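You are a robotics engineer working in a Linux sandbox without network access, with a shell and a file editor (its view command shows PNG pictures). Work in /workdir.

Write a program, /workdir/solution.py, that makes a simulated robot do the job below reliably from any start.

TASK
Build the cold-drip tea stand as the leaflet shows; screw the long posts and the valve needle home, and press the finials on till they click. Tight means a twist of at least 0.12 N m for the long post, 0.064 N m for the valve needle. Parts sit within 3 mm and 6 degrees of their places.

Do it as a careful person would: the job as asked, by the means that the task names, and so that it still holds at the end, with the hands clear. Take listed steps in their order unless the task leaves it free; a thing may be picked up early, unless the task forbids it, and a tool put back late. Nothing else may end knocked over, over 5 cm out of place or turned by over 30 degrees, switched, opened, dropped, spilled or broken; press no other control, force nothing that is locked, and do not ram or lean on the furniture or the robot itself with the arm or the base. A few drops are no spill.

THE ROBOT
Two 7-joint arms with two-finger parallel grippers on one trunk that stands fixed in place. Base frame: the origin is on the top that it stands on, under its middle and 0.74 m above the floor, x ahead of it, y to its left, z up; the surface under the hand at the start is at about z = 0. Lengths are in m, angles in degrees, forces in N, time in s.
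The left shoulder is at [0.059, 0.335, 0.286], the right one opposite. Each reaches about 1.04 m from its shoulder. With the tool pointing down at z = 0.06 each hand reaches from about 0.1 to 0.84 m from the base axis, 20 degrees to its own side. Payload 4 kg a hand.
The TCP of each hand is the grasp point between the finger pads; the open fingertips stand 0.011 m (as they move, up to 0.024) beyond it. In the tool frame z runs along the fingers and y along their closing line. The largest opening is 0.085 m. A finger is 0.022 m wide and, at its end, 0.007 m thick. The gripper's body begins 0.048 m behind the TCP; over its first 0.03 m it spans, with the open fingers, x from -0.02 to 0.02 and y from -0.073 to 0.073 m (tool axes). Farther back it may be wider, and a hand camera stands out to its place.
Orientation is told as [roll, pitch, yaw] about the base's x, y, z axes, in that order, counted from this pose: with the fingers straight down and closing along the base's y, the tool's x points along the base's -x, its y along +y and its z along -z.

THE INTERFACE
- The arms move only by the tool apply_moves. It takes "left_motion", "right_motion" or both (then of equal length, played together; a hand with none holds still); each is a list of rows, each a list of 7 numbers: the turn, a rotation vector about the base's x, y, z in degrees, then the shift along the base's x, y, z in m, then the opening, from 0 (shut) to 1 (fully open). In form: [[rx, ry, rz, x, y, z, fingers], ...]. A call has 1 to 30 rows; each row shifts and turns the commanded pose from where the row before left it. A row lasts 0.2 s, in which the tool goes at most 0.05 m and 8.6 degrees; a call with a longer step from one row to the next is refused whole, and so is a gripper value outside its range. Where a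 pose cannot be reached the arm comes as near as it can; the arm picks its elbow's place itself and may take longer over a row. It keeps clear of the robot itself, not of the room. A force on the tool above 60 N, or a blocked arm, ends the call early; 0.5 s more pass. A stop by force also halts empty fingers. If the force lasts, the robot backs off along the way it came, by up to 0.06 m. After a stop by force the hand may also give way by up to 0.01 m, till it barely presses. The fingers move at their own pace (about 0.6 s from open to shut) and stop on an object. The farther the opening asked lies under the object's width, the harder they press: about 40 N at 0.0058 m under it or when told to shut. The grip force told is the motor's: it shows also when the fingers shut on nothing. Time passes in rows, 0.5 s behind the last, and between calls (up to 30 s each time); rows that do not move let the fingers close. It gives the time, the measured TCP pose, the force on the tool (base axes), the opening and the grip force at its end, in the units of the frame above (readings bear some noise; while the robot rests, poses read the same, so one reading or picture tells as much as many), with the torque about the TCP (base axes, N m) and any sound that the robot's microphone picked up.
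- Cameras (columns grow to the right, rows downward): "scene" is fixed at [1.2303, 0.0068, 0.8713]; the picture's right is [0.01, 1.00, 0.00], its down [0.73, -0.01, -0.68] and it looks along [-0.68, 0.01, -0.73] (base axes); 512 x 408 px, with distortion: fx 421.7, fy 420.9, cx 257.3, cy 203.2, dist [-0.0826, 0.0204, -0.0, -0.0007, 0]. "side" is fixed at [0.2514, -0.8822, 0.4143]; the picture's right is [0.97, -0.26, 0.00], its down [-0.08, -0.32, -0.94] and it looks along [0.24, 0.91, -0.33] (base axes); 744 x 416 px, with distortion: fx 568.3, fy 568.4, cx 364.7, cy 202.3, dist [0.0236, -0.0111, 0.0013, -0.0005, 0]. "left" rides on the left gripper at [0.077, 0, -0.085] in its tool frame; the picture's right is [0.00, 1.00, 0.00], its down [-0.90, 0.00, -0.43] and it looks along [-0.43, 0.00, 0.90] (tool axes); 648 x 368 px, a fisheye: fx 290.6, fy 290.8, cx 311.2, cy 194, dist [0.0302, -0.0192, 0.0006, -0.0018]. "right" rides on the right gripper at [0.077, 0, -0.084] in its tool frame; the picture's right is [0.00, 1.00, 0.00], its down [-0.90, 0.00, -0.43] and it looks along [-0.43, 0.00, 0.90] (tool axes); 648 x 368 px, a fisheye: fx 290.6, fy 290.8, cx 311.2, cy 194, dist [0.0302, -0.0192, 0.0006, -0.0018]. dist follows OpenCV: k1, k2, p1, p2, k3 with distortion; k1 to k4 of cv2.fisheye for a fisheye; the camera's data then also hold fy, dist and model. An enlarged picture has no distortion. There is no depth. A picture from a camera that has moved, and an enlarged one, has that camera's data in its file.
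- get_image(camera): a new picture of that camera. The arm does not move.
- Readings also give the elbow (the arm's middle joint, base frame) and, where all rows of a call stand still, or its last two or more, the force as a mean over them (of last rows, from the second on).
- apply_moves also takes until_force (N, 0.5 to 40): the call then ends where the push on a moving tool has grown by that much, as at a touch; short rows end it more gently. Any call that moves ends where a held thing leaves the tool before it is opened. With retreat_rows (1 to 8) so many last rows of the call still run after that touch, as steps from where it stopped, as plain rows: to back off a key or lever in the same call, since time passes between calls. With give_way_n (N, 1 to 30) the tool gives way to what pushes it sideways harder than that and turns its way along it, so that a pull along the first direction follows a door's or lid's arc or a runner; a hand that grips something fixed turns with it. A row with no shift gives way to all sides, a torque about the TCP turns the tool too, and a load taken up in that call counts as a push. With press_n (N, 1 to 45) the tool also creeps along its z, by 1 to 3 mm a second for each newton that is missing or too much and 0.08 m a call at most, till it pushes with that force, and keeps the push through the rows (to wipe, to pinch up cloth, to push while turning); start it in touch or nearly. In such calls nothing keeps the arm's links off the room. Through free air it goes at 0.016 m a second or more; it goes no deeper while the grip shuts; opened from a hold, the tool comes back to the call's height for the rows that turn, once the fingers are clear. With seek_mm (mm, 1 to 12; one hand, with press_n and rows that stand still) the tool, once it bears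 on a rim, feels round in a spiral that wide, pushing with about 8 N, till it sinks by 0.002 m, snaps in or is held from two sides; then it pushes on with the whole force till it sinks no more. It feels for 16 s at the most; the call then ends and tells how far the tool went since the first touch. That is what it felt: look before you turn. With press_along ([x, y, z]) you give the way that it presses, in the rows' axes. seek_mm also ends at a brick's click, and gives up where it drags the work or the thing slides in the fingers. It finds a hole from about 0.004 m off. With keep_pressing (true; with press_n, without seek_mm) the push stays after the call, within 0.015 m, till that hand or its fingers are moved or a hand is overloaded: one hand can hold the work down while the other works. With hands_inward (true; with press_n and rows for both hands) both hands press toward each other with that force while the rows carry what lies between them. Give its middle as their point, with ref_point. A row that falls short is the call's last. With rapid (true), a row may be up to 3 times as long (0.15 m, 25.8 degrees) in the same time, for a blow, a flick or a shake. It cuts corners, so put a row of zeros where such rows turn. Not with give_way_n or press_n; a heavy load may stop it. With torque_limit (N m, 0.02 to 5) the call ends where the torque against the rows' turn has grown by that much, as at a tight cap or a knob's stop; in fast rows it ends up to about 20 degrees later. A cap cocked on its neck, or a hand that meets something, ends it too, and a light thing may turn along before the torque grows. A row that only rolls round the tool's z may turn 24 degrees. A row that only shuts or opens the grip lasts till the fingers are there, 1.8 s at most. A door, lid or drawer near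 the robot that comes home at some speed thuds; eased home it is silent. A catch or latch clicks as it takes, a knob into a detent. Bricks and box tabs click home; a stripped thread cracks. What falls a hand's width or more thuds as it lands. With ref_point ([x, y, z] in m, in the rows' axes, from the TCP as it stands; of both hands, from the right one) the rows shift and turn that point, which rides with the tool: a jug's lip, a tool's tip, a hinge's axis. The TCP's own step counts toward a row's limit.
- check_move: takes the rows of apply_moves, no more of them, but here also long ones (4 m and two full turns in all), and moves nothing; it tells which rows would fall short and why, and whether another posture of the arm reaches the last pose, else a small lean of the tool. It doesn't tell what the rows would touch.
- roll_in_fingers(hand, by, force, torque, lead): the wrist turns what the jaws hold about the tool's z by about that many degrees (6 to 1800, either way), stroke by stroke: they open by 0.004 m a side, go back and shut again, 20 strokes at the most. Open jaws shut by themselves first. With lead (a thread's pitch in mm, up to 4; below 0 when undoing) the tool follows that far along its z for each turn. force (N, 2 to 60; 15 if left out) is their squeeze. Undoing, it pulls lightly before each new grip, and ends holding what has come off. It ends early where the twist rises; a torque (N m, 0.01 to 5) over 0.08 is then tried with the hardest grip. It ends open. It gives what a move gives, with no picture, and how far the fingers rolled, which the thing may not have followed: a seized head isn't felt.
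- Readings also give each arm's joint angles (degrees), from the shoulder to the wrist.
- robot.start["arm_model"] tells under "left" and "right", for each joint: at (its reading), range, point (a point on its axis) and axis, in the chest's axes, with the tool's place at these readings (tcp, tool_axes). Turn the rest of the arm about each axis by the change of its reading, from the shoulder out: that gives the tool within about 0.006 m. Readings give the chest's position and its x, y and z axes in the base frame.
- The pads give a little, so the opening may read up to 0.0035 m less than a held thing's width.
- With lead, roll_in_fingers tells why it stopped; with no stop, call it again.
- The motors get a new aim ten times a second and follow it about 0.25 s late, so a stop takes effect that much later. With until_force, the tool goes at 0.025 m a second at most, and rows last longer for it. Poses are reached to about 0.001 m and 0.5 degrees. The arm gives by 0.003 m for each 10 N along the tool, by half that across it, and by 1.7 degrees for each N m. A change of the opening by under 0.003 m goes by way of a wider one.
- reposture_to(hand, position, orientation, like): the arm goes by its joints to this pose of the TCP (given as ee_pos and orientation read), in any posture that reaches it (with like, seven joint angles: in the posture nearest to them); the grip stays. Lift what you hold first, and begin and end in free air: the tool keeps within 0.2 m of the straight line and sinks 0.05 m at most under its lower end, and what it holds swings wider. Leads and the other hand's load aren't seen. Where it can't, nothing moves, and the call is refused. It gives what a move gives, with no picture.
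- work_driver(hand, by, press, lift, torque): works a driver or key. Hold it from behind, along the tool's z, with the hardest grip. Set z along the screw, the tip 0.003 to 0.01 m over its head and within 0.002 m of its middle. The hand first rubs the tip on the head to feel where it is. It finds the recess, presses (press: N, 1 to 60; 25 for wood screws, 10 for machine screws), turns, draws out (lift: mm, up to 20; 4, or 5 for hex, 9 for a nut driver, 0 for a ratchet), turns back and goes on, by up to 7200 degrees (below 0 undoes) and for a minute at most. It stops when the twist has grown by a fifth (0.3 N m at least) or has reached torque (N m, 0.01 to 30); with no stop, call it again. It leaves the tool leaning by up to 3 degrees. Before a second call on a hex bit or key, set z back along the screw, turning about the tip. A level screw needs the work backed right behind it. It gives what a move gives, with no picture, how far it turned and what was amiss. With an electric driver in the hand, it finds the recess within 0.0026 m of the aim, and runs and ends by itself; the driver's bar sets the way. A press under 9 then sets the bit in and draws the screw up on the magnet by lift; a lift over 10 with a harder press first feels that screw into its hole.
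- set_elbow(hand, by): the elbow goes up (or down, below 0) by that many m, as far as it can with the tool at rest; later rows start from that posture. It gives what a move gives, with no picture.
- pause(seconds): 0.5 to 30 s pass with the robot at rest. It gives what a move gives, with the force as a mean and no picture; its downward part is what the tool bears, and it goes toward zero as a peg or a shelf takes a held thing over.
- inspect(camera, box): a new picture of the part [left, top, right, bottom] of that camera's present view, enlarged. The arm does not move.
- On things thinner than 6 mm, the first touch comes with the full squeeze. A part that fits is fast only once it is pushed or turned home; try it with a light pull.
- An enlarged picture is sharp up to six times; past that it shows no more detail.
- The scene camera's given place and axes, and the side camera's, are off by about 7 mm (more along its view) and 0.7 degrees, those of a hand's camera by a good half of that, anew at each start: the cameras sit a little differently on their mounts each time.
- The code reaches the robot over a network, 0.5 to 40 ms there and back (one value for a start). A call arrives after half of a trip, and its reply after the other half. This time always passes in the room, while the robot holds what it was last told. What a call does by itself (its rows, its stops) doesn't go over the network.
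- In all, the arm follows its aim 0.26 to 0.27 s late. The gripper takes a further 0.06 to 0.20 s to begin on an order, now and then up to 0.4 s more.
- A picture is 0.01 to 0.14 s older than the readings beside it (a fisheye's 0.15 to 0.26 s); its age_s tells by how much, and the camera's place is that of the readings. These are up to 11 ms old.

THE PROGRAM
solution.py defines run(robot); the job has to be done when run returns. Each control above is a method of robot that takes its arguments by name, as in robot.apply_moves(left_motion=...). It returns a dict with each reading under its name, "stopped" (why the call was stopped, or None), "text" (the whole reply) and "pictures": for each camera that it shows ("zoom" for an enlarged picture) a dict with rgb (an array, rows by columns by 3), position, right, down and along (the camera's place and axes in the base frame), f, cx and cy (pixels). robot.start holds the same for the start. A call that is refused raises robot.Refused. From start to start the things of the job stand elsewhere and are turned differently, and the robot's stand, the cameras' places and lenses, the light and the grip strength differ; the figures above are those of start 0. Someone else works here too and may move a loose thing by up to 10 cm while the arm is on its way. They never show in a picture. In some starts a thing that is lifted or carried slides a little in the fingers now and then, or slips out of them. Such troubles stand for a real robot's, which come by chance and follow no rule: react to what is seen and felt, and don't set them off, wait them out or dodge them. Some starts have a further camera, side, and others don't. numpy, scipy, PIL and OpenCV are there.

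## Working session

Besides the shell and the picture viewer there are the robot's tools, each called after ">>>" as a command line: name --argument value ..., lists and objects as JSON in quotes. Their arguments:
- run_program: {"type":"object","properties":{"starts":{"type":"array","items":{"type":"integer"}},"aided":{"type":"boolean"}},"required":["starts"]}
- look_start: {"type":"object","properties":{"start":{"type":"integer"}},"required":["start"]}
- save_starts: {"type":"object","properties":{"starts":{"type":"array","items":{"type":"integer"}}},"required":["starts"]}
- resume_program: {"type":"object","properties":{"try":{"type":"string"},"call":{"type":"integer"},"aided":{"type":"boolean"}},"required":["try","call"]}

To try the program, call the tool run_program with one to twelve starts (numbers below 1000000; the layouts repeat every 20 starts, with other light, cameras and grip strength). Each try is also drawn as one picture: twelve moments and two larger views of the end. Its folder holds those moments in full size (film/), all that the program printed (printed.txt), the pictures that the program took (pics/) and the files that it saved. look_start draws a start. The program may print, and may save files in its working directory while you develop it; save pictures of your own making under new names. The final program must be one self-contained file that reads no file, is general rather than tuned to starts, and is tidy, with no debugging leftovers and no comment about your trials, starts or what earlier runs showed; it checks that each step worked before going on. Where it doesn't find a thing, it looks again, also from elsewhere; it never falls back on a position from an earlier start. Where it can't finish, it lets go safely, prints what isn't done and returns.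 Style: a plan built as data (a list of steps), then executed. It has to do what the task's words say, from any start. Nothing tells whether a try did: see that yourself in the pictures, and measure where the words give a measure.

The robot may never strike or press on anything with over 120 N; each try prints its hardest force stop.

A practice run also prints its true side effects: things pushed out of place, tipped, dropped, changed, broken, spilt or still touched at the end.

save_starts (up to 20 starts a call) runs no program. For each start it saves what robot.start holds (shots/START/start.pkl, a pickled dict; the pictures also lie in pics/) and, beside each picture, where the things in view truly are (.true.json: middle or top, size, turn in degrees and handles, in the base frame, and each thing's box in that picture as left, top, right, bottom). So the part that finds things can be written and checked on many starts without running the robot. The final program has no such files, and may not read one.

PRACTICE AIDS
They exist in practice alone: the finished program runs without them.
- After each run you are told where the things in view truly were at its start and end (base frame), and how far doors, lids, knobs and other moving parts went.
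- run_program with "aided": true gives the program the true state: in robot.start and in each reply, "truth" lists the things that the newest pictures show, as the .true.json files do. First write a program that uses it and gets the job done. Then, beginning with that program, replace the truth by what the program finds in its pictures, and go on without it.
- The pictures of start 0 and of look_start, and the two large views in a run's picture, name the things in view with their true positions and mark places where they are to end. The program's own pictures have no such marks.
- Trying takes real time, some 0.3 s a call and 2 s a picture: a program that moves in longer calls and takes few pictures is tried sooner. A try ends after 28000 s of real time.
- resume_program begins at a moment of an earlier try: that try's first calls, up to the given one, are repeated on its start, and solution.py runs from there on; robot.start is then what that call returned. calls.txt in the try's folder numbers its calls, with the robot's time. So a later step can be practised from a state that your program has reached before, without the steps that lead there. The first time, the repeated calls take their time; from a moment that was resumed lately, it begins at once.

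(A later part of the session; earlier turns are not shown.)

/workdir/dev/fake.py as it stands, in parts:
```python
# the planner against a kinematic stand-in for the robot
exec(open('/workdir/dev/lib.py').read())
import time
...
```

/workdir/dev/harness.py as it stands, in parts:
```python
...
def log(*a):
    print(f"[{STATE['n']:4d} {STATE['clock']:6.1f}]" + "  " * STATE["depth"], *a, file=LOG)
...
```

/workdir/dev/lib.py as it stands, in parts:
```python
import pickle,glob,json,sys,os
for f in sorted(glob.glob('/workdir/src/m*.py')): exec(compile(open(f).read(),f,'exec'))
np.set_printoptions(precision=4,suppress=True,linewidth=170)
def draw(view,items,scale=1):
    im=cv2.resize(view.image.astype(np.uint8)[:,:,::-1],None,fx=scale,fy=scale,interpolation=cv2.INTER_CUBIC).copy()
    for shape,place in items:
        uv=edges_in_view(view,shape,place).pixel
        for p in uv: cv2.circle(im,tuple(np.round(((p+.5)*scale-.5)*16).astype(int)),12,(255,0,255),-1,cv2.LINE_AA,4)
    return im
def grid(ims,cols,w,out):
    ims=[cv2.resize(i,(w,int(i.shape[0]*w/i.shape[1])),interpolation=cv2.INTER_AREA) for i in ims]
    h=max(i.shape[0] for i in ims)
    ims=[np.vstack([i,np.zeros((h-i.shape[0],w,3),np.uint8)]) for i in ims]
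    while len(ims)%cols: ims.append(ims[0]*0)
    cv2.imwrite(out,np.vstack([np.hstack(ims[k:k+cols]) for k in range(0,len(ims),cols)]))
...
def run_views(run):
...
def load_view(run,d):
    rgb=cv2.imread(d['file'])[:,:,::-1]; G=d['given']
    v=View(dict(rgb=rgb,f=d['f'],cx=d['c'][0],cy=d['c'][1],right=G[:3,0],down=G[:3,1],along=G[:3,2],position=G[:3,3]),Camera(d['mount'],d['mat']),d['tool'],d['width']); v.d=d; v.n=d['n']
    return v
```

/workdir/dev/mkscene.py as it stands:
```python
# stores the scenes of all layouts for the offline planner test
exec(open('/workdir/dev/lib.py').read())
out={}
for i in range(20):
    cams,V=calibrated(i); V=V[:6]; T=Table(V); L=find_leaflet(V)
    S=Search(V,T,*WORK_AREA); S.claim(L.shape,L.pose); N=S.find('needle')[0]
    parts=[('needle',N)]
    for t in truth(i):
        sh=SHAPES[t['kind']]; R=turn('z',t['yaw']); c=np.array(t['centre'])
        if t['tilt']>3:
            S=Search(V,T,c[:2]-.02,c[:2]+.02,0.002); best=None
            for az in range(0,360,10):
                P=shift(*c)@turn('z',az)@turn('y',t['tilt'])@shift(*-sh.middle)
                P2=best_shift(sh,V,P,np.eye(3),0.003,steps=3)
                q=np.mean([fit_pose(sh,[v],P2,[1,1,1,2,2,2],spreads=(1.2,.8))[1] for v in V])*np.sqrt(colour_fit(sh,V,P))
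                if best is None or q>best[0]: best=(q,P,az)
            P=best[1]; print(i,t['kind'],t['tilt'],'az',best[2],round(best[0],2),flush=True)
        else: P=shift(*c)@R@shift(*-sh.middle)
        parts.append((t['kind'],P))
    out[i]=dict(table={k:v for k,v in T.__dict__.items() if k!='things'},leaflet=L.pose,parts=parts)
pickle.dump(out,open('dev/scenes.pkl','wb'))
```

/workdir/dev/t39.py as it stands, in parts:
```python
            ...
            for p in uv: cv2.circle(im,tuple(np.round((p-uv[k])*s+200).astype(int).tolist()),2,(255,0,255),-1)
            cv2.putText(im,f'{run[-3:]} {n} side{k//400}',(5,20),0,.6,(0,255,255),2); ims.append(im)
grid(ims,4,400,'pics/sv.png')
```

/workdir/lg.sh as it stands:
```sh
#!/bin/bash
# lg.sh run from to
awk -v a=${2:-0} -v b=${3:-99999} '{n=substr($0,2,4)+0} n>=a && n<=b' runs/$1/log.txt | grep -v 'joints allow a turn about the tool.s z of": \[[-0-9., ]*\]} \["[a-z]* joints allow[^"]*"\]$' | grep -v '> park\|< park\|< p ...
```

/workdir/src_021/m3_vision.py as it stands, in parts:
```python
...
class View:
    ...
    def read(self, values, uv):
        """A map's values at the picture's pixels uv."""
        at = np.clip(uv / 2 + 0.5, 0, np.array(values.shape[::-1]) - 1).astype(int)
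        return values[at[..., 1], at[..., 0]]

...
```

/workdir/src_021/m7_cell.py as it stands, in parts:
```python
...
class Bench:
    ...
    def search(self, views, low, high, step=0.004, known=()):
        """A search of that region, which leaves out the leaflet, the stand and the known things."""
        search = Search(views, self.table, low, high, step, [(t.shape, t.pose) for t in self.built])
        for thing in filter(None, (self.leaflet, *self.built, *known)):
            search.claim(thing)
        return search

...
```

View /workdir/pics/sv.png

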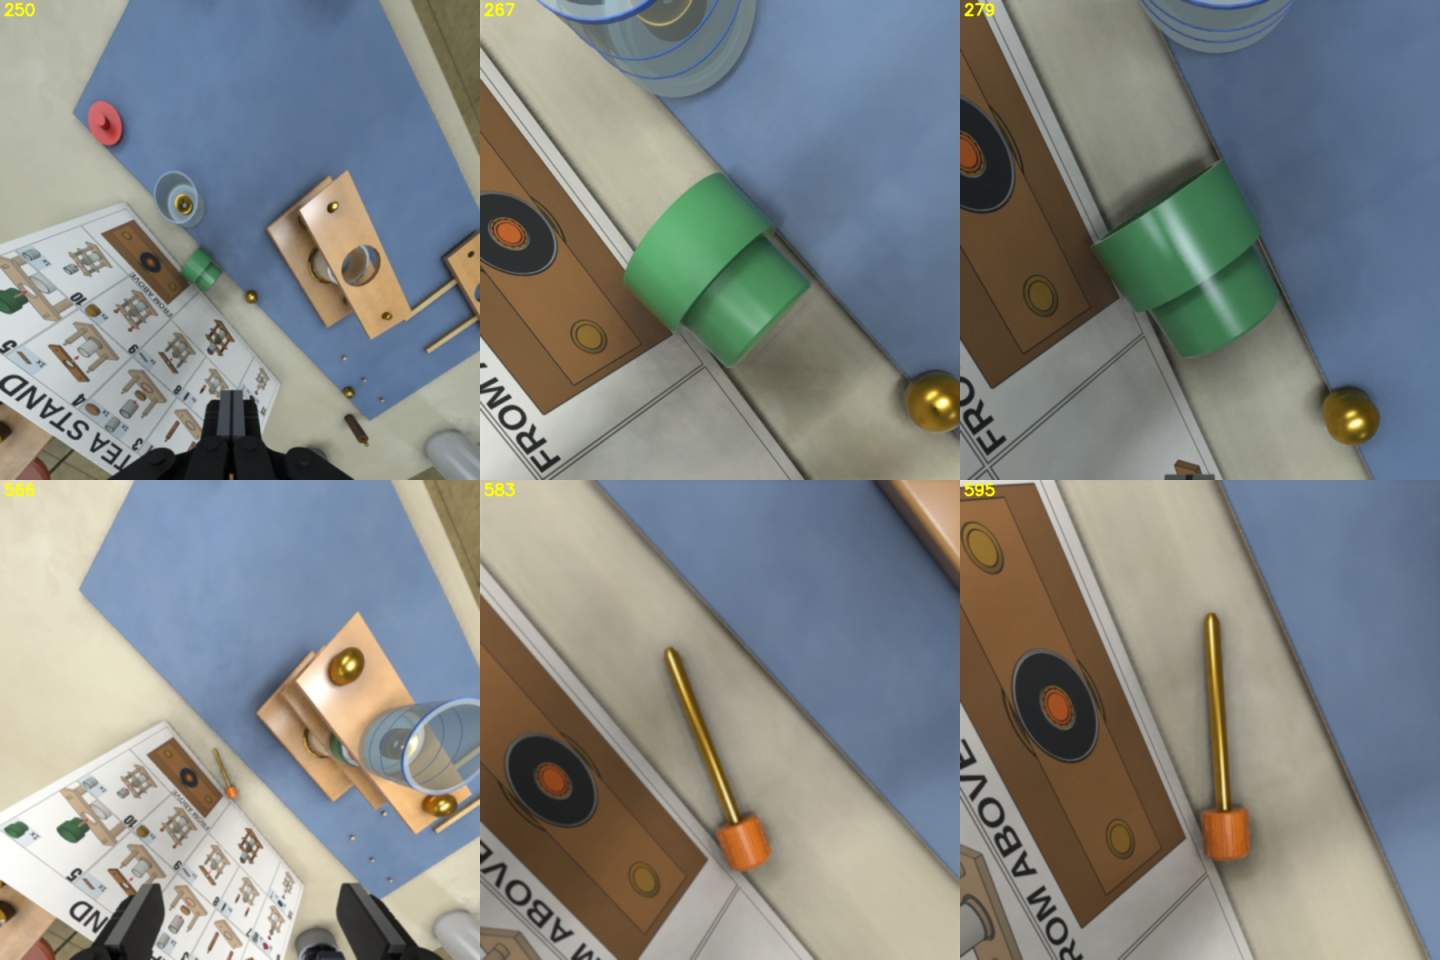

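```bash
cd /workdir && python3 - <<'P'
import glob,re
for f in sorted(glob.glob('runs/0[12]*_start*/log.txt')):
    b=f.split('/')[1]
    if int(b[:3])<16: continue
    L=open(f).read().split('\n')
    built=any('The stand is built' in l for l in L)
    for k,l in enumerate(L):
        if 'SAY' in l and 'slipped out' in l:
            t=float(l[5:12]); 
            j=max(i for i in range(k) if '> pick' in L[i] or 'grip_from' in L[i] or '> slide' in L[i])
            ap=[x for x in L[j:k] if 'apply' in x]
            gi=[i for i,x in enumerate(ap) if ' n2 ' in x and ' g0 ' not in x]
            g=ap[gi[0]] if gi else ap[0]
            pos=lambda x:[float(v) for v in re.search(r'-> \[([^\]]*)\]',x).group(1).split()]
            p0,p1=pos(g),pos(ap[-1])
            nxt=[x.split('SAY')[1].strip() for x in L[k+1:] if 'SAY' in x][:2]
            print(b,l.split('SAY')[1].split(':')[0].strip(),f'dt {t-float(g[5:12]):.1f} dxy {((p1[0]-p0[0])**2+(p1[1]-p0[1])**2)**.5:.0f} dz {p1[2]-p0[2]:.0f}','BUILT' if built else 'FAILED',[n[:45] for n in nxt])
P
grep -n "did not get through" runs/02*/log.txt | grep SAY | cut -c1-200
```

```text
017_start103 long post dt 86.6 dxy 260 dz 14 FAILED ['long post: it does not go in', 'long post: the fingers did not close on it']
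017_start106 beaker dt 2.7 dxy 0 dz 66 BUILT ['finial: the fingers met something', 'The stand is built.']
017_start111 coaster dt 4.6 dxy 120 dz 143 FAILED ['coaster: it is not to be seen', 'coaster: it is not to be seen']
018_start124 strainer dt 4.3 dxy 165 dz 139 BUILT ['finial: it slipped out of the fingers', 'tank: it slipped out of the fingers']
018_start124 finial dt 4.2 dxy 2 dz 214 BUILT ['tank: it slipped out of the fingers', 'The stand is built.']
018_start124 tank dt 4.6 dxy 172 dz 212 BUILT ['The stand is built.']
018_start125 shelf dt 3.2 dxy 2 dz 65 BUILT ['tank: it slipped out of the fingers', 'The stand is built.']
018_start125 tank dt 2.9 dxy 1 dz 66 BUILT ['The stand is built.']
018_start129 coaster dt 3.7 dxy 2 dz 143 BUILT ['The stand is built.']
018_start131 beaker dt 2.7 dxy 3 dz 66 FAILED ['beaker: it is not in its place', 'beaker: the left arm did not get through (it ']
018_start139 beaker dt 4.2 dxy 77 dz 140 FAILED ['short post: it slipped out of the fingers', 'finial: the fingers met something']
018_start139 short post dt 9.1 dxy 46 dz 85 FAILED ['finial: the fingers met something', 'finial: the fingers met something']
019_start147 plinth dt 2.6 dxy 16 dz 9 FAILED ['plinth: the left arm did not get through (it ', 'plinth: the left arm did not get through (it ']
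020_start160 coaster dt 7.9 dxy 508 dz 42 BUILT ['shelf: it does not go in', 'finial: the fingers did not close on it']
020_start166 strainer dt 4.4 dxy 166 dz 142 BUILT ['finial: the fingers met something', 'The stand is built.']
021_start198 coaster dt 3.4 dxy 60 dz 66 BUILT ['finial: it slipped out of the fingers', 'The stand is built.']
021_start198 finial dt 2.0 dxy 2 dz 49 BUILT ['The stand is built.']
021_start199 finial dt 7.0 dxy 204 dz 148 BUILT ['needle: it slipped out of the fingers', 'The stand is built.']
021_start199 needle dt 2.2 dxy 2 dz 66 BUILT ['The stand is built.']
022_start226 shelf dt 2.7 dxy 1 dz 64 BUILT ['shelf: it does not go in', 'finial: the fingers met something']
022_start226 needle dt 4.5 dxy 193 dz 171 BUILT ['The stand is built.']
023_start242 long post dt 1.0 dxy 2 dz 7 BUILT ['coaster: it was let fall', 'strainer: it was let fall']
023_start242 needle dt 19.0 dxy 248 dz 272 BUILT ['needle: the left arm did not get through (sto', 'needle: the left arm did not get through (sto']
023_start253 long post dt 2.1 dxy 2 dz 65 FAILED ['long post: the left arm did not get through (', 'dripper: it does not go in']
023_start253 finial dt 2.6 dxy 2 dz 65 FAILED ['needle: it was let fall', 'needle: it is not in its place']
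runs/023_start242/log.txt:1408:[ 763 1281.9]   SAY needle: the left arm did not get through (stopped in row 4 (left hand): the held thing left the tool; the commanded pose is now the measured one)
runs/023_start242/log.txt:1412:[ 764 1282.6]   SAY needle: the left arm did not get through (stopped in row 2 (left hand): the held thing left the tool; the commanded pose is now the measured one)
runs/023_start253/log.txt:110:[  77  110.4]   SAY long post: the left arm did not get through (stopped in row 1 (left hand): the held thing left the tool; the commanded pose is now the measured one)
runs/023_start256/log.txt:425:[ 241  462.0]   SAY dripper: the left arm did not get through (stopped in row 3 (left hand): the held thing left the tool; the commanded pose is now the measured one)
```

```bash
cd /workdir && W=230 ./lg.sh 023_start253 74 80 | head -20; echo; W=230 ./lg.sh 023_start242 757 768 | head -30; echo;  W=230 ./lg.sh 022_start226 0 9999 | grep -B4 -A4 "slipped" | grep -v TROUBLE| head -40
```

```text
[ 74 107.1] apply L n2 d[0. 0. 0.] -> [250.1 -80.6 101.1] [ 0.1 0.3 97.6] w21.6 g34 F[ 0.2 0.2 -0.7] Tz-0.01 
[ 75 109.2] apply L n8 d[ 0. 0. 65.] -> [248.4 -79.6 166. ] [ 0.1 0.3 97.6] w0.0 g23 F[ 0.5 0.1 -0.6] Tz-0.01 
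[ 75 109.2] SAY long post: it slipped out of the fingers
[ 75 109.2] > take_stock 
[ 77 110.4] apply L n16 d[-27.6 190.8 188.4] -> [248.7 -79.7 165.6] [ 0.1 0.3 97.6] w0.0 g23 F[0.7 0.2 1. ] Tz-0.01 STOP  1 (left hand): the held thing left the tool; the commanded pose is now the measured one
[ 77 110.4] < take_stock TROUBLE the left arm did not get through ( 1 (left hand): the held thing left the tool; the commanded pose is now the measured one)
[ 77 110.4] SAY long post: the left arm did not get through ( 1 (left hand): the held thing left the tool; the commanded pose is now the measured one)
[ 77 110.4] > take_stock 
[ 79 114.7] apply L n16 d[-25.7 189.8 189.1] -> [221.2 109.7 353.9] [ -11.1 -10.1 -178.9] w0.0 g24 F[-0.1 -0.4 -0.1] Tz0.01 
[ 80 114.7] look left [200. 180. 0.] r1000 dist448 f324

[ 758 1270.8] apply L n30 d[ -82.5 -275.4 288.8] -> [507.1 82.1 389.6] [ -0.3 -70. -106.2] w15.6 g23 F[ 0.4 0.7 -0.7] Tz0.01 
[ 759 1270.8] look left [513. 103. 306.] r110 dist100 f324
[ 759 1270.8] fit trial q0.50 d [-0.1 -0. -0. ] rot [-0. -0. 0.]
[ 759 1270.8] fit trial q0.48 d [ 0.2 -0.2 -0.1] rot [-0. -0.1 0. ]
[ 759 1270.8] fit trial q0.45 d [ 0.2 -0.2 0. ] rot [-0.1 -0. 0. ]
[ 759 1270.8] fit trial q0.48 d [0.2 0.3 0.3] rot [ 0. -0. 0.]
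[ 759 1270.8] fit trial q0.57 d [-0. -0.2 -0.8] rot [ 0.4 -0.1 0. ]
[ 759 1270.8] fit trial q0.43 d [-0.6 -0.5 -0.3] rot [-0.2 0.1 -0. ]
[ 759 1270.8] fit trial q0.39 d [-0.3 -0.2 -0. ] rot [-0.1 0.2 -0.1]
[ 759 1270.8] fit trial q0.28 d [-0.3 0. -0.1] rot [0. 0. 0.]
[ 759 1270.8] fit trial q0.53 d [-0.1 -0.4 -0.3] rot [ 0. -0. 0.]
[ 759 1270.8] fit trial q0.34 d [-0.3 -0.3 -0.2] rot [-0.1 0. -0. ]
[ 759 1270.8] fit trial q0.53 d [ 0. 0.1 -0.8] rot [ 0.5 -0.1 0. ]
[ 759 1270.8] fit trial q0.35 d [-0.6 -0.2 -0.3] rot [-0.2 0.1 0.1]
[ 759 1270.8] fit trial q0.53 d [-0.1 -0.3 -0. ] rot [-0.1 -0. 0. ]
[ 759 1270.8] fit trial q0.31 d [-0.1 0.2 0.2] rot [ 0.1 -0. -0. ]
[ 759 1270.8] fit trial q0.39 d [ 0.1 -0.2 -0.2] rot [ 0. -0. 0.]
[ 759 1270.8] fit trial q0.45 d [ 0.1 -0.2 -0.1] rot [0. 0. 0.1]
[ 759 1270.8] fit trial q0.33 d [ 0.9 0. -0. ] rot [ 0.1 -0.1 0.2]
[ 759 1270.8] held (77.0,2.2,47.2 z=(-0.939,-0.001,-0.343) h-179.6)
[ 759 1270.8] < hover left list24 0.077 = [(513.1,102.7,223.0 h-106.7),view759]
[ 759 1270.8] fit measure_stand q0.46 d [ 0.9 0.6 -0. ] rot [-0. 0. 0.1]
[ 759 1270.8] fit <genexpr> q0.19 d [-0.5 -0.6 0. ] rot [-0. -0. -0.2]
[ 759 1270.8] fit <genexpr> q0.21 d [-0.9 0. 0. ] rot [-0. -0. -0.5]
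[ 759 1270.8] fit <genexpr> q0.75 d [-0.8 1.1 0. ] rot [-0. -0. -0.2]
[ 759 1270.8] fit <genexpr> q0.28 d [ 0.4 0.2 -0. ] rot [0. 0. 0.4]
[ 759 1270.8] fit <genexpr> q0.24 d [-0.6 0.5 -0. ] rot [ 0. 0. -0.1]
[ 759 1270.8] fit measure_seat q0.82 d [-0.7 0.3 -0. ] rot [-0. -0. -0.]
[ 759 1270.8] < measure_seat job(st0 m1 t0) view759 (504.0,64.3,301.1 z=(0.001,0.001,1.000) h-106.6) = (514.4,103.7,223.0 h133.1) cpu1.4
[ 760 1274.9] apply L n9 d[10.5 40. 0. ] {'until_force': 4.0} -> [519.1 122.5 390.3] [ -0.3 -70. -106.2] w15.6 g23 F[ 0.9 0.1 -0.8] Tz0.02 

[ 290 545.4] apply L n6 d[ -1.2 -1.8 -24.9] {'until_force': 4.0} -> [ 370.5 -179.5 76.8] [ 0.1 -0.1 -135.2] w76.0 g0 F[-0.2 -0.2 0.5] Tz-0.02 
[ 291 547.5] apply L n8 d[ 0.4 -0.3 -39.7] {'until_force': 4.0} -> [ 371.3 -180. 36.1] [ 0.1 -0.1 -134.7] w76.0 g0 F[ 0.5 -0.5 -0.1] Tz0.06 
[ 292 549.4] apply L n2 d[0. 0. 0.] -> [ 371.7 -180. 37. ] [ 0.1 -0.1 -134.7] w58.0 g33 F[-0.4 0. -0.8] Tz-0.06 
[ 293 552.1] apply L n8 d[ 0. 0. 65.] -> [ 370.9 -179.4 101.3] [ 0.2 -0.1 -134.8] w0.1 g24 F[ 0.1 -0.1 -0.4] Tz-0.02 STOP  8 (left hand): the held thing left the tool; the commanded pose is now the measured one
[ 293 552.1] SAY shelf: it slipped out of the fingers
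[ 293 552.1] > take_stock 
[ 295 556.1] apply L n16 d[-210.9 359.4 258.7] -> [159.2 179.3 360. ] [ 0. 0. 180.] w0.1 g25 F[ 0.5 0.3 -0.6] Tz-0.04 
[ 296 556.1] look left [200. 180. 0.] r1000 dist443 f324
[ 298 558.4] apply L n8 d[260. 0. 0.] -> [419.2 179.6 359.6] [ 0. 0. -180.] w0.1 g24 F[ 0. -0.4 0. ] Tz0.02 
--
[ 743 1296.3] apply L n8 d[ 0. 0. 65.] -> [769.5 227.6 172.3] [ -0.8 18.5 138. ] w18.1 g33 F[-1.1 -0.3 -0.1] Tz0.03 
[ 743 1296.3] > insert job(st0 m0 t0)
[ 745 1298.7] apply L n17 d[-288.2 -35.9 224.9] -> [629.5 361.8 277.2] [ -0.9 19.7 139.8] w0.0 g24 F[ 0.7 -0.6 1.6] Tz-0.01 STOP  9 (left hand): the held thing left the tool; the commanded pose is now the measured one
[ 745 1298.7] extra {'heard': 'thud, thud'} ['heard: thud, thud']
[ 745 1298.7] SAY needle: it slipped out of the fingers
[ 745 1298.7] > take_stock 
[ 747 1302.4] apply L n14 d[-405.3 -250.6 77.6] -> [222.8 111.9 351.7] [ -10.9 -10.3 -178.9] w0.0 g24 F[ 0.7 -0.3 -0.4] Tz-0.03 
[ 748 1302.4] look left [200. 180. 0.] r1000 dist439 f324
[ 750 1304.3] apply L n7 d[195.8 68.8 5.2] -> [420.5 180.8 357.6] [ 0.4 -0.4 179.9] w0.0 g24 F[-0.6 -0.9 -0.6] Tz-0.01 
```

```bash
cd /workdir && W=230 ./lg.sh 023_start242 761 790 | grep -v " fit " | head -50
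```

```text
[ 761 1278.1] apply L n13 d[ -1.7 -1.1 -63.8] {'until_force': 4.0} -> [517.5 121.5 326.6] [ -0.4 -70. -106.1] w15.6 g22 F[ 0.5 0.1 -0.2] Tz-0.03 
[ 762 1280.6] apply L n10 d[ -0. -0.1 -19.1] {'until_force': 4.0} -> [517. 121.1 307.5] [ -0.3 -70. -106.2] w0.0 g13 F[-0.6 -0.1 0.1] Tz-0.02 
[ 762 1280.6] < insert TROUBLE it slipped out of the fingers
[ 762 1280.6] SAY needle: it slipped out of the fingers
[ 762 1280.6] > check_fit job(st1 m1 t0)
[ 763 1281.9] apply L n9 d[ 0. 0. 75.5] -> [516.7 120.8 330.9] [ -0.2 -70. -106.3] w0.0 g19 F[-0.2 -0.2 0.6] Tz-0.01 STOP  4 (left hand): the held thing left the tool; the commanded pose is now the measured one
[ 763 1281.9] < check_fit TROUBLE the left arm did not get through ( 4 (left hand): the held thing left the tool; the commanded pose is now the measured one)
[ 763 1281.9] SAY needle: the left arm did not get through ( 4 (left hand): the held thing left the tool; the commanded pose is now the measured one)
[ 763 1281.9] > check_fit job(st1 m1 t0)
[ 764 1282.6] apply L n7 d[ 0. 0. 52.1] -> [516.6 120.9 330.9] [ -0.3 -70. -106.2] w0.0 g19 F[ 0.4 -0.2 0.2] Tz0.00 STOP  2 (left hand): the held thing left the tool; the commanded pose is now the measured one
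[ 764 1282.6] < check_fit TROUBLE the left arm did not get through ( 2 (left hand): the held thing left the tool; the commanded pose is now the measured one)
[ 764 1282.6] SAY needle: the left arm did not get through ( 2 (left hand): the held thing left the tool; the commanded pose is now the measured one)
[ 764 1282.6] > check_fit job(st1 m1 t0)
[ 765 1284.5] apply L n7 d[ 0. 0. 52.1] -> [516.2 121.5 382.8] [ -0.2 -69.9 -106.3] w0.0 g18 F[ 0.3 -0.7 0.5] Tz-0.02 
[ 767 1287.1] apply L n10 d[-13. -55.6 5. ] -> [504.9 64.9 389.4] [ 0. 0. -106.1] w0.0 g18 F[ 0. 0.8 -0.2] Tz-0.03 
[ 768 1287.1] look left [515. 104. 313.] r110 dist171 f409
[ 768 1287.1] < measure_seat job(st1 m1 t0) view768 (514.8,103.8,223.0 h133.1) = (513.2,101.9,223.0 h133.0) cpu2.0
[ 770 1290.8] apply L n6 d[-13.4 12.3 41.4] -> [489.9 77.9 430.7] [ 13.1 -7.5 -87.3] w0.0 g18 F[ 0.2 0.4 -0.3] Tz-0.03 
[ 771 1290.8] look left [515. 104. 313.] r110 dist211 f511
[ 773 1294.4] apply L n15 d[-15.4 23.5 -1.4] -> [475.1 101.1 428.5] [ -0.1 0. -176. ] w0.0 g19 F[ 0.2 -0.9 -0.4] Tz-0.04 
[ 774 1294.4] look left [515. 104. 313.] r110 dist210 f508
[ 774 1294.4] < check_fit = None cpu2.8
[ 774 1294.4] > grip_from_above job(st1 m1 t0)
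[ 774 1294.4] < choose_grasp [needle(514.2,101.0,223.0 h133.0)s1.00] [0] list24 0.077 = [left,needle(514.2,101.0,223.0 h133.0)s1.00,Grasp(t0 o36 held(0.0,0.0,93.9 z=(0.000,0.000,-1.000) h180.0))]
[ 776 1296.5] apply L n3 d[ 39.3 -0.1 -46.1] -> [513.5 99.9 382.2] [ -0.2 -0.1 177. ] w35.9 g0 F[ 0. -0.4 0.1] Tz0.00 
[ 777 1296.5] look left [514. 101. 268.] r66 dist219 f1014
[ 777 1296.5] < confirm left needle(514.2,101.0,223.0 h133.0)s1.00 = True
[ 777 1296.5] truth water tank [ 1.4 0. -23. ] yaw -60.0 tilt 0 z [0.207, 0.282]
[ 778 1298.3] apply L n6 d[ -1.6 1. -25. ] {'until_force': 4.0} -> [512.8 102.5 358. ] [ -0.2 0. 177.1] w35.9 g0 F[ 0. -0.1 -0.2] Tz0.01 
[ 779 1300.6] apply L n9 d[ -0.1 -0.3 -40.6] {'until_force': 4.0} -> [512.5 102.9 317.4] [ -0.2 -0.1 177.1] w35.9 g0 F[0. 0.2 0.2] Tz0.04 
[ 780 1301.9] apply L n2 d[0. 0. 0.] -> [512.5 102.8 317.4] [ -0.2 -0.1 177.1] w18.0 g23 F[ 0.6 0.1 -0.4] Tz-0.01 
[ 780 1301.9] < grip_from_above = None
[ 780 1301.9] > screw_home job(st2 m1 t0)
[ 780 1301.9] < room_to_turn left needle(512.6,102.0,223.0 h133.1)s1.00 (512.7,102.8,317.4 z=(0.000,-0.000,-1.000) h-2.9) = [-296,296]
[ 781 1303.1] apply L n2 d[0. 0. 0.5] -> [512.5 102.8 317.4] [ -0.2 -0.1 177.1] w29.6 g0 F[0. 0.5 0.2] Tz-0.02 
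[ 782 1304.8] apply L n5 d[0.2 0. 0. ] {'rapid': True} -> [512.3 101.6 317.8] [ 0.4 0.1 -105.7] w29.6 g0 F[-0.2 0.4 0.7] Tz-0.02 
[ 783 1305.9] apply L n2 d[0. 0. 0.] -> [512.5 102.7 318. ] [ 0.4 0.1 -105.7] w17.2 g22 F[-0.5 0.9 1.1] Tz0.00 
[ 784 1312.7] apply L n30 d[0. 0. 0.] {'press_n': np.float64(10.0), 'torque_limit': 0.09} -> [513.8 101.9 316.7] [ 0. 0.1 46.4] w17.2 g23 F[-1.1 0.3 10.9] Tz0.00 
[ 784 1312.7] < twist 208 8 10.000 0.090 = [207.898,False]
[ 785 1313.6] apply L n2 d[0. 0. 3.8] -> [513.4 102. 313.8] [ 0. 0.1 46.4] w29.1 g0 F[0.3 0.3 0.8] Tz0.02 
[ 786 1317.8] apply L n11 d[-0.7 0.8 3.6] {'rapid': True} -> [512.8 103.5 316.9] [ 0.2 -0.2 -103.3] w29.1 g0 F[ 0.3 0.2 -0.3] Tz-0.01 
[ 787 1319.1] apply L n2 d[0. 0. 0.] -> [512.9 103.5 316.8] [ 0.2 -0.2 -103.3] w17.4 g23 F[1. 1.1 0.6] Tz-0.01 
[ 788 1326.0] apply L n30 d[0. 0. 0.] {'press_n': np.float64(10.0), 'torque_limit': 0.09} -> [512.7 102.5 316. ] [-0.3 -0.1 48.8] w17.4 g23 F[-1.2 -0.7 11.5] Tz0.04 
[ 788 1326.0] < twist 208 8 10.000 0.090 = [207.901,False]
[ 789 1326.9] apply L n2 d[0. 0. 4.] -> [512.6 103.2 314. ] [ 0.2 0.3 48.8] w29.1 g0 F[-0.5 0. -0.3] Tz-0.01 
[ 790 1331.1] apply L n11 d[ 0.1 -0.4 3.4] {'rapid': True} -> [512.6 102.7 315.7] [ 0.2 -0.4 -101. ] w29.1 g0 F[ 0.2 -0.2 0.1] Tz0.02 
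```

```bash
cd /workdir && W=170 ./lg.sh 023_start253 649 722 | grep -E "look|truth" | tail -4; W=170 ./lg.sh 023_start248 258 335 | grep -E "look|truth" | tail -4;  W=170 ./lg.sh 023_start241 330 420 | grep -E "look|truth|found|SAY" | tail -14; python3 - <<'P'
exec(open('/workdir/dev/lib.py').read())
ims=[]
for run,lo,hi in (('023_start253',649,721),('023_start248',258,330),('023_start250',214,290),('023_start256',241,312),('023_start241',330,400)):
    V=run_views(run); ns=[n for n in V if lo<n<=hi]
    pick=[ns[1],ns[4],ns[-1]]
    for n in pick:
        v=load_view(run,V[n]); im=draw(v,[]); cv2.putText(im,f'{run[-3:]} {n}',(5,20),0,.7,(0,255,255),2); ims.append(im)
grid(ims,5,380,'/workdir/pics/sv.png')
P
```

```text
[ 710 1186.9] look right [ 720. -260. 0.] r1000 dist442 f324
[ 714 1193.5] look right [484. 55. 313.] r110 dist156 f396
[ 717 1198.3] look right [484. 55. 313.] r110 dist197 f502
[ 720 1202.7] look right [484. 55. 313.] r110 dist195 f498
[ 325 573.6] look right [488. 103. 102.] r110 dist192 f502
[ 328 578.0] look right [488. 103. 102.] r110 dist191 f500
[ 331 581.7] look right [ 200. -180. 0.] r1000 dist437 f324
[ 334 583.9] look right [ 460. -180. 0.] r1000 dist437 f324
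[ 388 692.5] look left [416. 128. 32.] r74 dist209 f812
[ 388 692.5] found strainer(415.6,130.7,54.7 z=(-0.000,0.000,-1.000) h0.0)s0.38 tilt180
[ 388 692.5] truth leaf strainer [ 2.4 -4.7 6.6] yaw -92.0 tilt 162 z [0.007, 0.072]
[ 391 699.5] look left [200. 260. 0.] r1000 dist442 f324
[ 394 701.4] look left [460. 260. 0.] r1000 dist442 f324
[ 397 703.2] look left [720. 260. 0.] r1000 dist443 f324
[ 403 714.0] look right [ 200. -260. 0.] r1000 dist447 f324
[ 406 715.8] look right [ 460. -260. 0.] r1000 dist449 f324
[ 409 717.7] look right [ 720. -260. 0.] r1000 dist450 f324
[ 412 736.3] look right [418. 127. 32.] r74 dist263 f998
[ 415 739.6] look right [418. 127. 32.] r74 dist216 f826
[ 419 748.7] look right [418. 127. 32.] r74 dist275 f1053
[ 419 748.7] found strainer(417.5,127.4,54.7 z=(-0.000,0.000,-1.000) h0.1)s0.00 tilt180
[ 419 748.7] truth leaf strainer [ 0.5 -1.4 6.6] yaw -92.0 tilt 162 z [0.007, 0.072]
```

View /workdir/pics/sv.png

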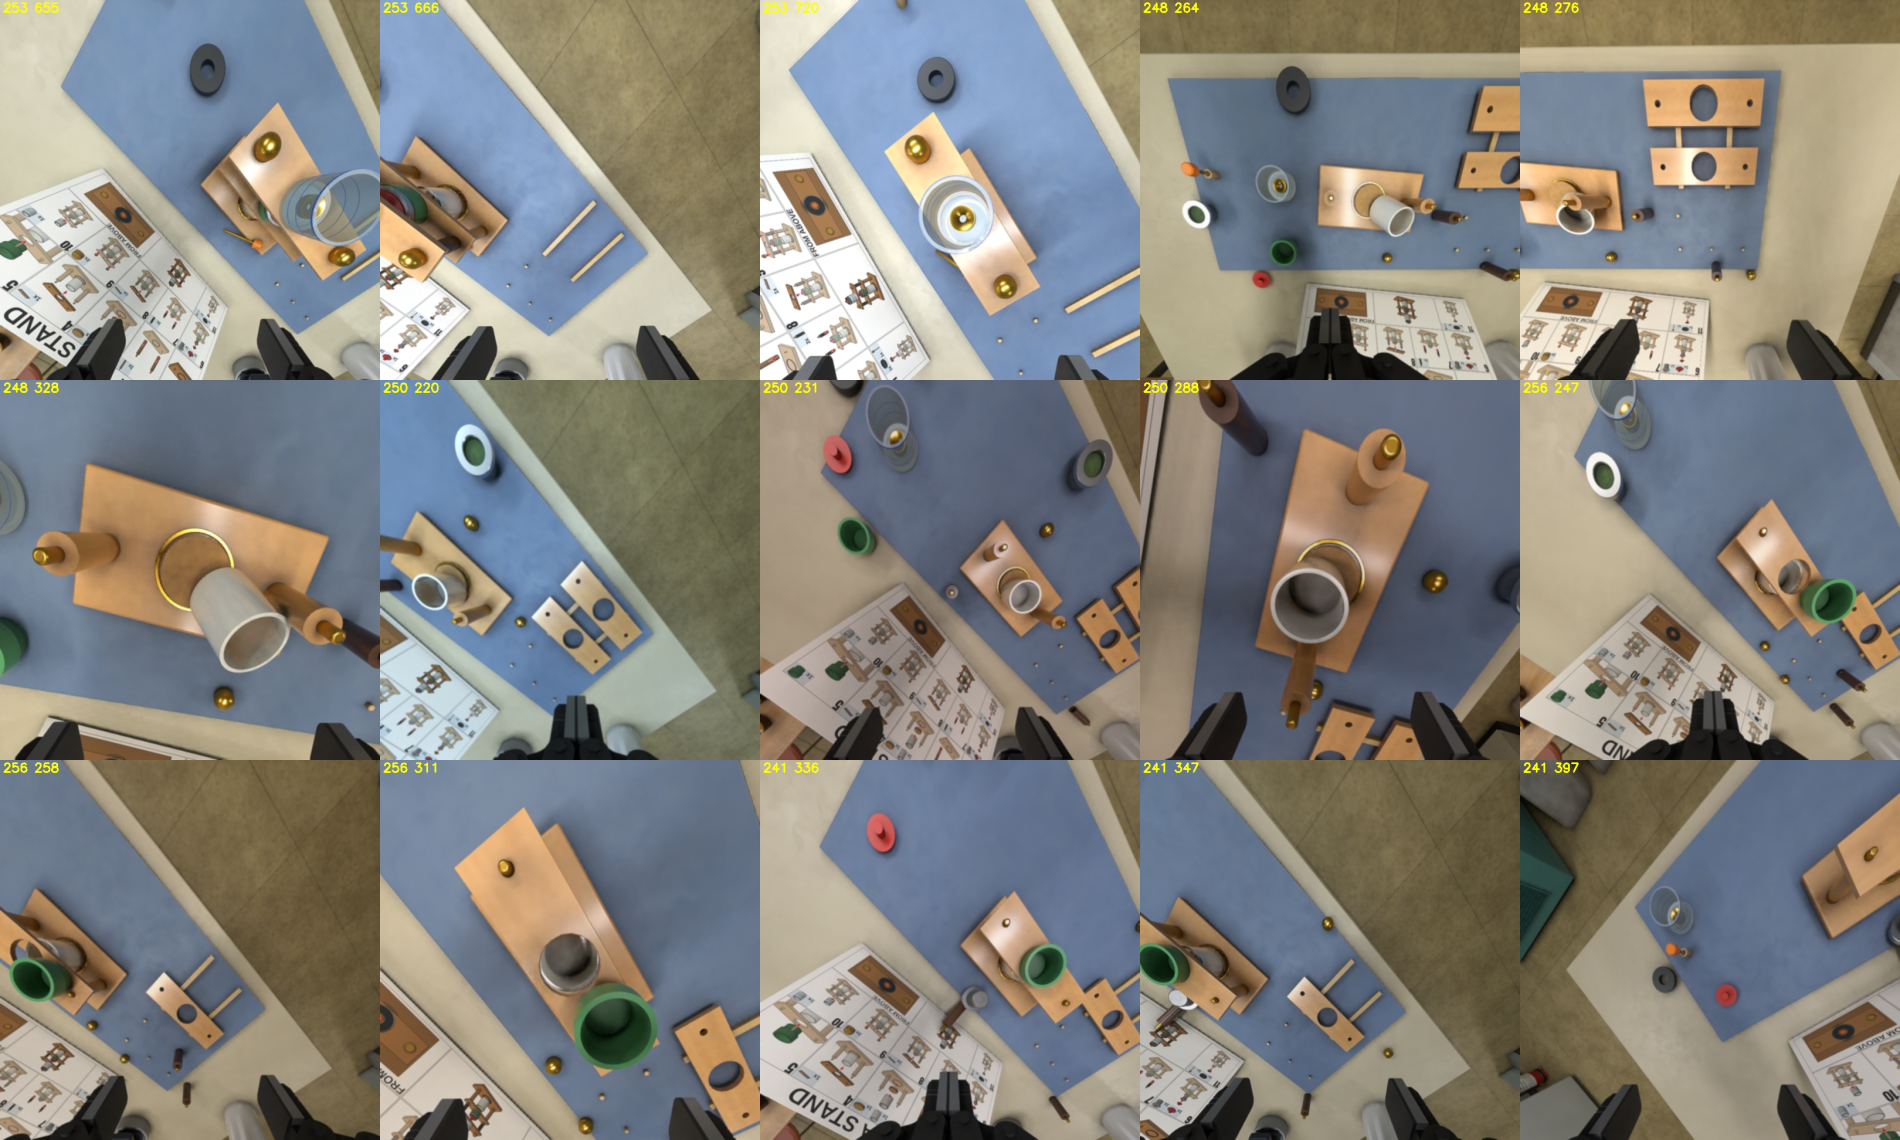

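```bash
cd /workdir && cp -r src src_023 && cat dev/ed.py dev/t27.py dev/studies.py && grep -n "table\.mat\|\.mat\b\|\.half\b" src/*.py dev/fake.py dev/t4.py dev/t27.py dev/mkscene.py | head -30; nproc
```

```text
def sub(f,a,b,n=1):
    f=f if '/' in f else [g for g in __import__('glob').glob('/workdir/src/'+f+'_*.py')][0]
    s=open(f).read(); assert s.count(a)>=1,(f,a); assert n==0 or s.count(a)==1,('twice',f,a); open(f,'w').write(s.replace(a,b))
exec(open('/workdir/dev/lib.py').read()); exec(open('/workdir/dev/studies.py').read())
import time
TABLES={}
def table_of(run):
    if run not in TABLES:
        D=list(run_views(run).values()); last={d['hand']:d for d in D[:40]}
        TABLES[run]=Table([load_view(run,dict(d,mount=last[d['hand']]['mount'],mat=last[d['hand']]['mat'])) for d in D[:6]])
    return TABLES[run]
S=studies(sys.argv[1]+'_start*',name=sys.argv[2] if len(sys.argv)>2 and sys.argv[2]!='all' else None)
pick=[int(a) for a in sys.argv[3:]]
for k,s in enumerate(S):
    if pick and k not in pick: continue
    vs=study_views(s); t=s['truth']; t0=time.time(); spot=s['spot'][:2]
    d=vs[-1].d; things=[Thing(n,p) for n,p in d['things'] if n in GRIPS]
    things=[x for x in things if not (x.name==s['name'] and np.linalg.norm(x.middle-s['spot'])<0.003)]
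    built=things[len(things)-d['built']:] if d['built'] else []
    search=Search(vs,table_of(s['run']),spot-max(0.04,SHAPES[s["name"]].reach),spot+max(0.04,SHAPES[s["name"]].reach),0.002,[(b.shape,b.pose) for b in built])
    for x in things: search.claim(x)
    place,score=search.study(s['name']) if hasattr(search,'study') else search.find(s['name'],count=12,reach=0.008,enough=0.85)
    if place is None: print(k,s['run'][-3:],s['views'][0],s['name'],'NONE',t and t['tilt']); continue
    tilt=angle(place[:3,2],UP); e=np.linalg.norm(apply(place,SHAPES[s['name']].middle)-t['centre'])*1000 if t else -1
    bad=(not t and score>SURE) or t and (e>3 or abs(tilt-t['tilt'])>6 or score<SURE)
    print(k,s['run'][-3:],s['views'][0],s['name'],f"s{score:.2f} e{e:.1f} T{tilt:.0f}/{t and t['tilt']} {time.time()-t0:.1f}s",'BAD' if bad else '',flush=True)
# labelled studies from runs: list of dict(run,name,views(n),truth)
import re
def studies(pattern='017_start*',name=None):
    out=[]
    for path in sorted(glob.glob(f'/workdir/runs/{pattern}/log.txt')):
        run=path.split('/')[-2]; cur=None
        for l in open(path):
            m=re.match(r'\[ *(\d+) +[\d.]+\] +(.*)',l)
            if not m: continue
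            n,t=int(m[1]),m[2]
            if t.startswith('> study'):
                mm=re.match(r'> study ([a-z ]+)\((.*?),(.*?),(.*?) z=\((.*?)\)',t); cur=dict(run=run,name=mm[1],views=[],at=np.array([float(x) for x in mm.groups()[1:4]])*MM)
            elif cur is not None and t.startswith('look'):
                cur['views'].append(n); cur['spot']=np.array([float(x) for x in re.search(r'\[(.*?)\]',t)[1].split()])*MM
            elif cur is not None and t.startswith('found'):
                if cur['views'] and (not name or cur['name']==name): out.append(cur)
                cur=None
    return out
_RV={}
def study_views(s):
    if s['run'] not in _RV: _RV[s['run']]=run_views(s['run'])
    vs=[load_view(s['run'],_RV[s['run']][n]) for n in s['views']]
    T=[t for v in vs for t in (v.d['truth']['things'] if isinstance(v.d['truth'],dict) else v.d['truth']) if NAMES.get(t['name'])==s['name']]
    T=[t for t in T if np.linalg.norm(np.array(t['centre'])-s['spot'])<0.05]
    s['truth']=min(T,key=lambda t:np.linalg.norm(np.array(t['centre'])-s['spot'])) if T else None
    return vs
def crop(v,point,half,items=(),size=300):
    uv=v.project(point); r=half*v.focal/np.linalg.norm(v.eye-point); k=size/(2*r)
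    im=cv2.warpAffine(v.image[:,:,::-1],np.float32([[k,0,size/2-k*uv[0]],[0,k,size/2-k*uv[1]]]),(size,size),flags=cv2.INTER_CUBIC)
    for shape,place in items:
        for p in edges_in_view(v,shape,place).pixel: cv2.circle(im,tuple(np.round(((p-uv)*k+size/2)*16).astype(int)),12,(255,0,255),-1,cv2.LINE_AA,4)
    return im
src/m4_find.py:81:        self.mat, self.half = mat(best)
src/m4_find.py:87:        slab = Shape(Solid(rod(1, -30, 0), ("mat",), core=self.half / MM - 1))
src/m4_find.py:88:        self.things = [Thing("table", np.eye(4), margin=0.0), Thing("mat", self.mat, slab, margin=0.0)]
src/m4_find.py:98:        return np.min(self.half - np.abs((xy - self.mat[:2, 3]) @ self.mat[:2, :2]), -1)
src/m4_find.py:113:        local = (xy - self.mat[:2, 3]) @ self.mat[:2, :2]
src/m4_find.py:114:        side = np.argmin(self.half - np.abs(local))
src/m4_find.py:115:        return self.mat[:3, side] * np.sign(local[side])
dev/fake.py:45:        T=Table.__new__(Table); T.__dict__.update(d['table']); T.things=[Thing("table", np.eye(4), margin=0.0), Thing("mat", T.mat, Shape(Solid(rod(1, -20, MAT_TOP / MM), ("mat",), core=T.half / MM)), margin=0.0)]
2
```

```bash
cd /workdir && sed -i "s#glob.glob('/workdir/src/m\*.py')#glob.glob('/workdir/'+os.environ.get('SRC','src')+'/m*.py')#" dev/lib.py && head -2 dev/lib.py && (for b in 022 023 018; do SRC=src_023 OMP_NUM_THREADS=1 python3 dev/t27.py $b > /tmp/base_$b.txt 2>&1; done &) ; sed -n 35,60p dev/fake.py; cat dev/t4.py
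```

```text
import pickle,glob,json,sys,os
for f in sorted(glob.glob('/workdir/'+os.environ.get('SRC','src')+'/m*.py')): exec(compile(open(f).read(),f,'exec'))
    def reposture_to(s,hand,position,orientation,like):
        s.q[hand]=np.radians(like); s.cmd[hand]=s.K[hand].forward(s.q[hand])[0]; s.t+=4; s.rep+=1; return s.reply()
def look(s,point,radius): s.robot.pics=getattr(s.robot,'pics',0)+1; return 'view'
Arm.look=look
class Dry(Builder):
    def __init__(s,robot,i,spin=None):
        super().__init__(robot); s.robot=robot; s.i=i; s.log=[]; s.spin=spin
    def get_bearings(s,names):
        for arm in s.arms: arm.rise_to(.37)
        n=len(s.overview(0)); d=SC[s.i]
        T=Table.__new__(Table); T.__dict__.update(d['table']); T.things=[Thing("table", np.eye(4), margin=0.0), Thing("mat", T.mat, Shape(Solid(rod(1, -20, MAT_TOP / MM), ("mat",), core=T.half / MM)), margin=0.0)]
        c=T.outline[:,0]; T.inward=unit(np.roll(c,-1,0)-c)[:,::-1]*[-1,1]; T.edges=np.sum(c*T.inward,1)
        s.table=T; s.leaflet=Thing('leaflet',d['leaflet'],margin=6*MM)
        P=[p for k,p in d['parts'] if k=='plinth'][0]
        s.log.append(f'views {n}')
        for arm in s.arms: s.calibrate_on(arm,Thing('plinth',P),FAR_STATIONS)
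        s.loose=[Thing(k,p) for k,p in d['parts']]
        for t in s.loose:
            t.known=t.tilt<6 and t.name!='finial'
            T.account_for(t)
            if t.name=='needle': s.fixtures.append(Thing("holder", standing(t.pose[:3, 3])))
            if s.spin is not None and 80<t.tilt<100 or s.spin is not None and t.tilt==76: t.pose=tipped(t.shape,t.pose,'z',s.spin)
    def calibrate_on(s,arm,plinth,stations):
        n=len(s.views(arm, plinth.pose[:3, 3], 0.14, stations, heading(arm.home @ DOWN))); s.log[-1]+=f' c{n}'; return n>1
    def confirm(s,arm,part): arm.look(0,0); s.robot.part=part.width; return True
    def search(s,views,*a,**k):
exec(open('/workdir/dev/lib.py').read())
import time,resource
ORDER=['plinth','shelf','shelf','dripper','spreader','needle','coaster','long post','long post','beaker','lid','short post','short post','strainer','tank','finial','finial']
def check(i,V,tag=''):
    t0=time.time()
    mat=Table(V); L=find_leaflet(V)
    S=Search(V,mat,*WORK_AREA,0.004,[]); S.claim(L); tr=truth(i); line=f'{i}:'; items=[]; sc=[]
    parts=[Thing(n) for n in ORDER]; S.assign(parts,.19)
    for p in parts:
        n,P,s=p.name,p.pose,p.score
        if not s: line+=f' [{n} NONE]'; continue
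        items.append((SHAPES[n],P)); c=apply(P,SHAPES[n].middle); tilt=angle(P[:3,2],UP); sc.append(int(s*100))
        if n=='needle':
            if tilt>6: line+=f' [needle {np.round(c,3)} T{tilt:.0f}]'
            continue
        t=min((t for t in tr if t['kind']==n),key=lambda t:np.linalg.norm(c-t['centre'])); e=np.linalg.norm(c-t['centre'])*1000
        if e>4 or abs(tilt-t['tilt'])>6: line+=f" [{n} e{e:.0f} T{tilt:.0f}/{t['tilt']} s{s:.2f}]"
    print(line,'|',*sc,f'{time.time()-t0:.0f}s {resource.getrusage(0).ru_maxrss//1024}MB',flush=True)
    grid([draw(v,items)[:520] for v in V],3,648,f'pics/det{i}.png')
for a in sys.argv[1:]:
    if a.isdigit(): check(int(a),calibrated(int(a))[1][:6])
    else:
        D=list(run_views(a).values()); last={d['hand']:d for d in D[:40]}
        V=[load_view(a,dict(d,mount=last[d['hand']]['mount'],mat=last[d['hand']]['mat'])) for d in D[:6]]
        check(int(a.split('start')[1])%20,V)
```

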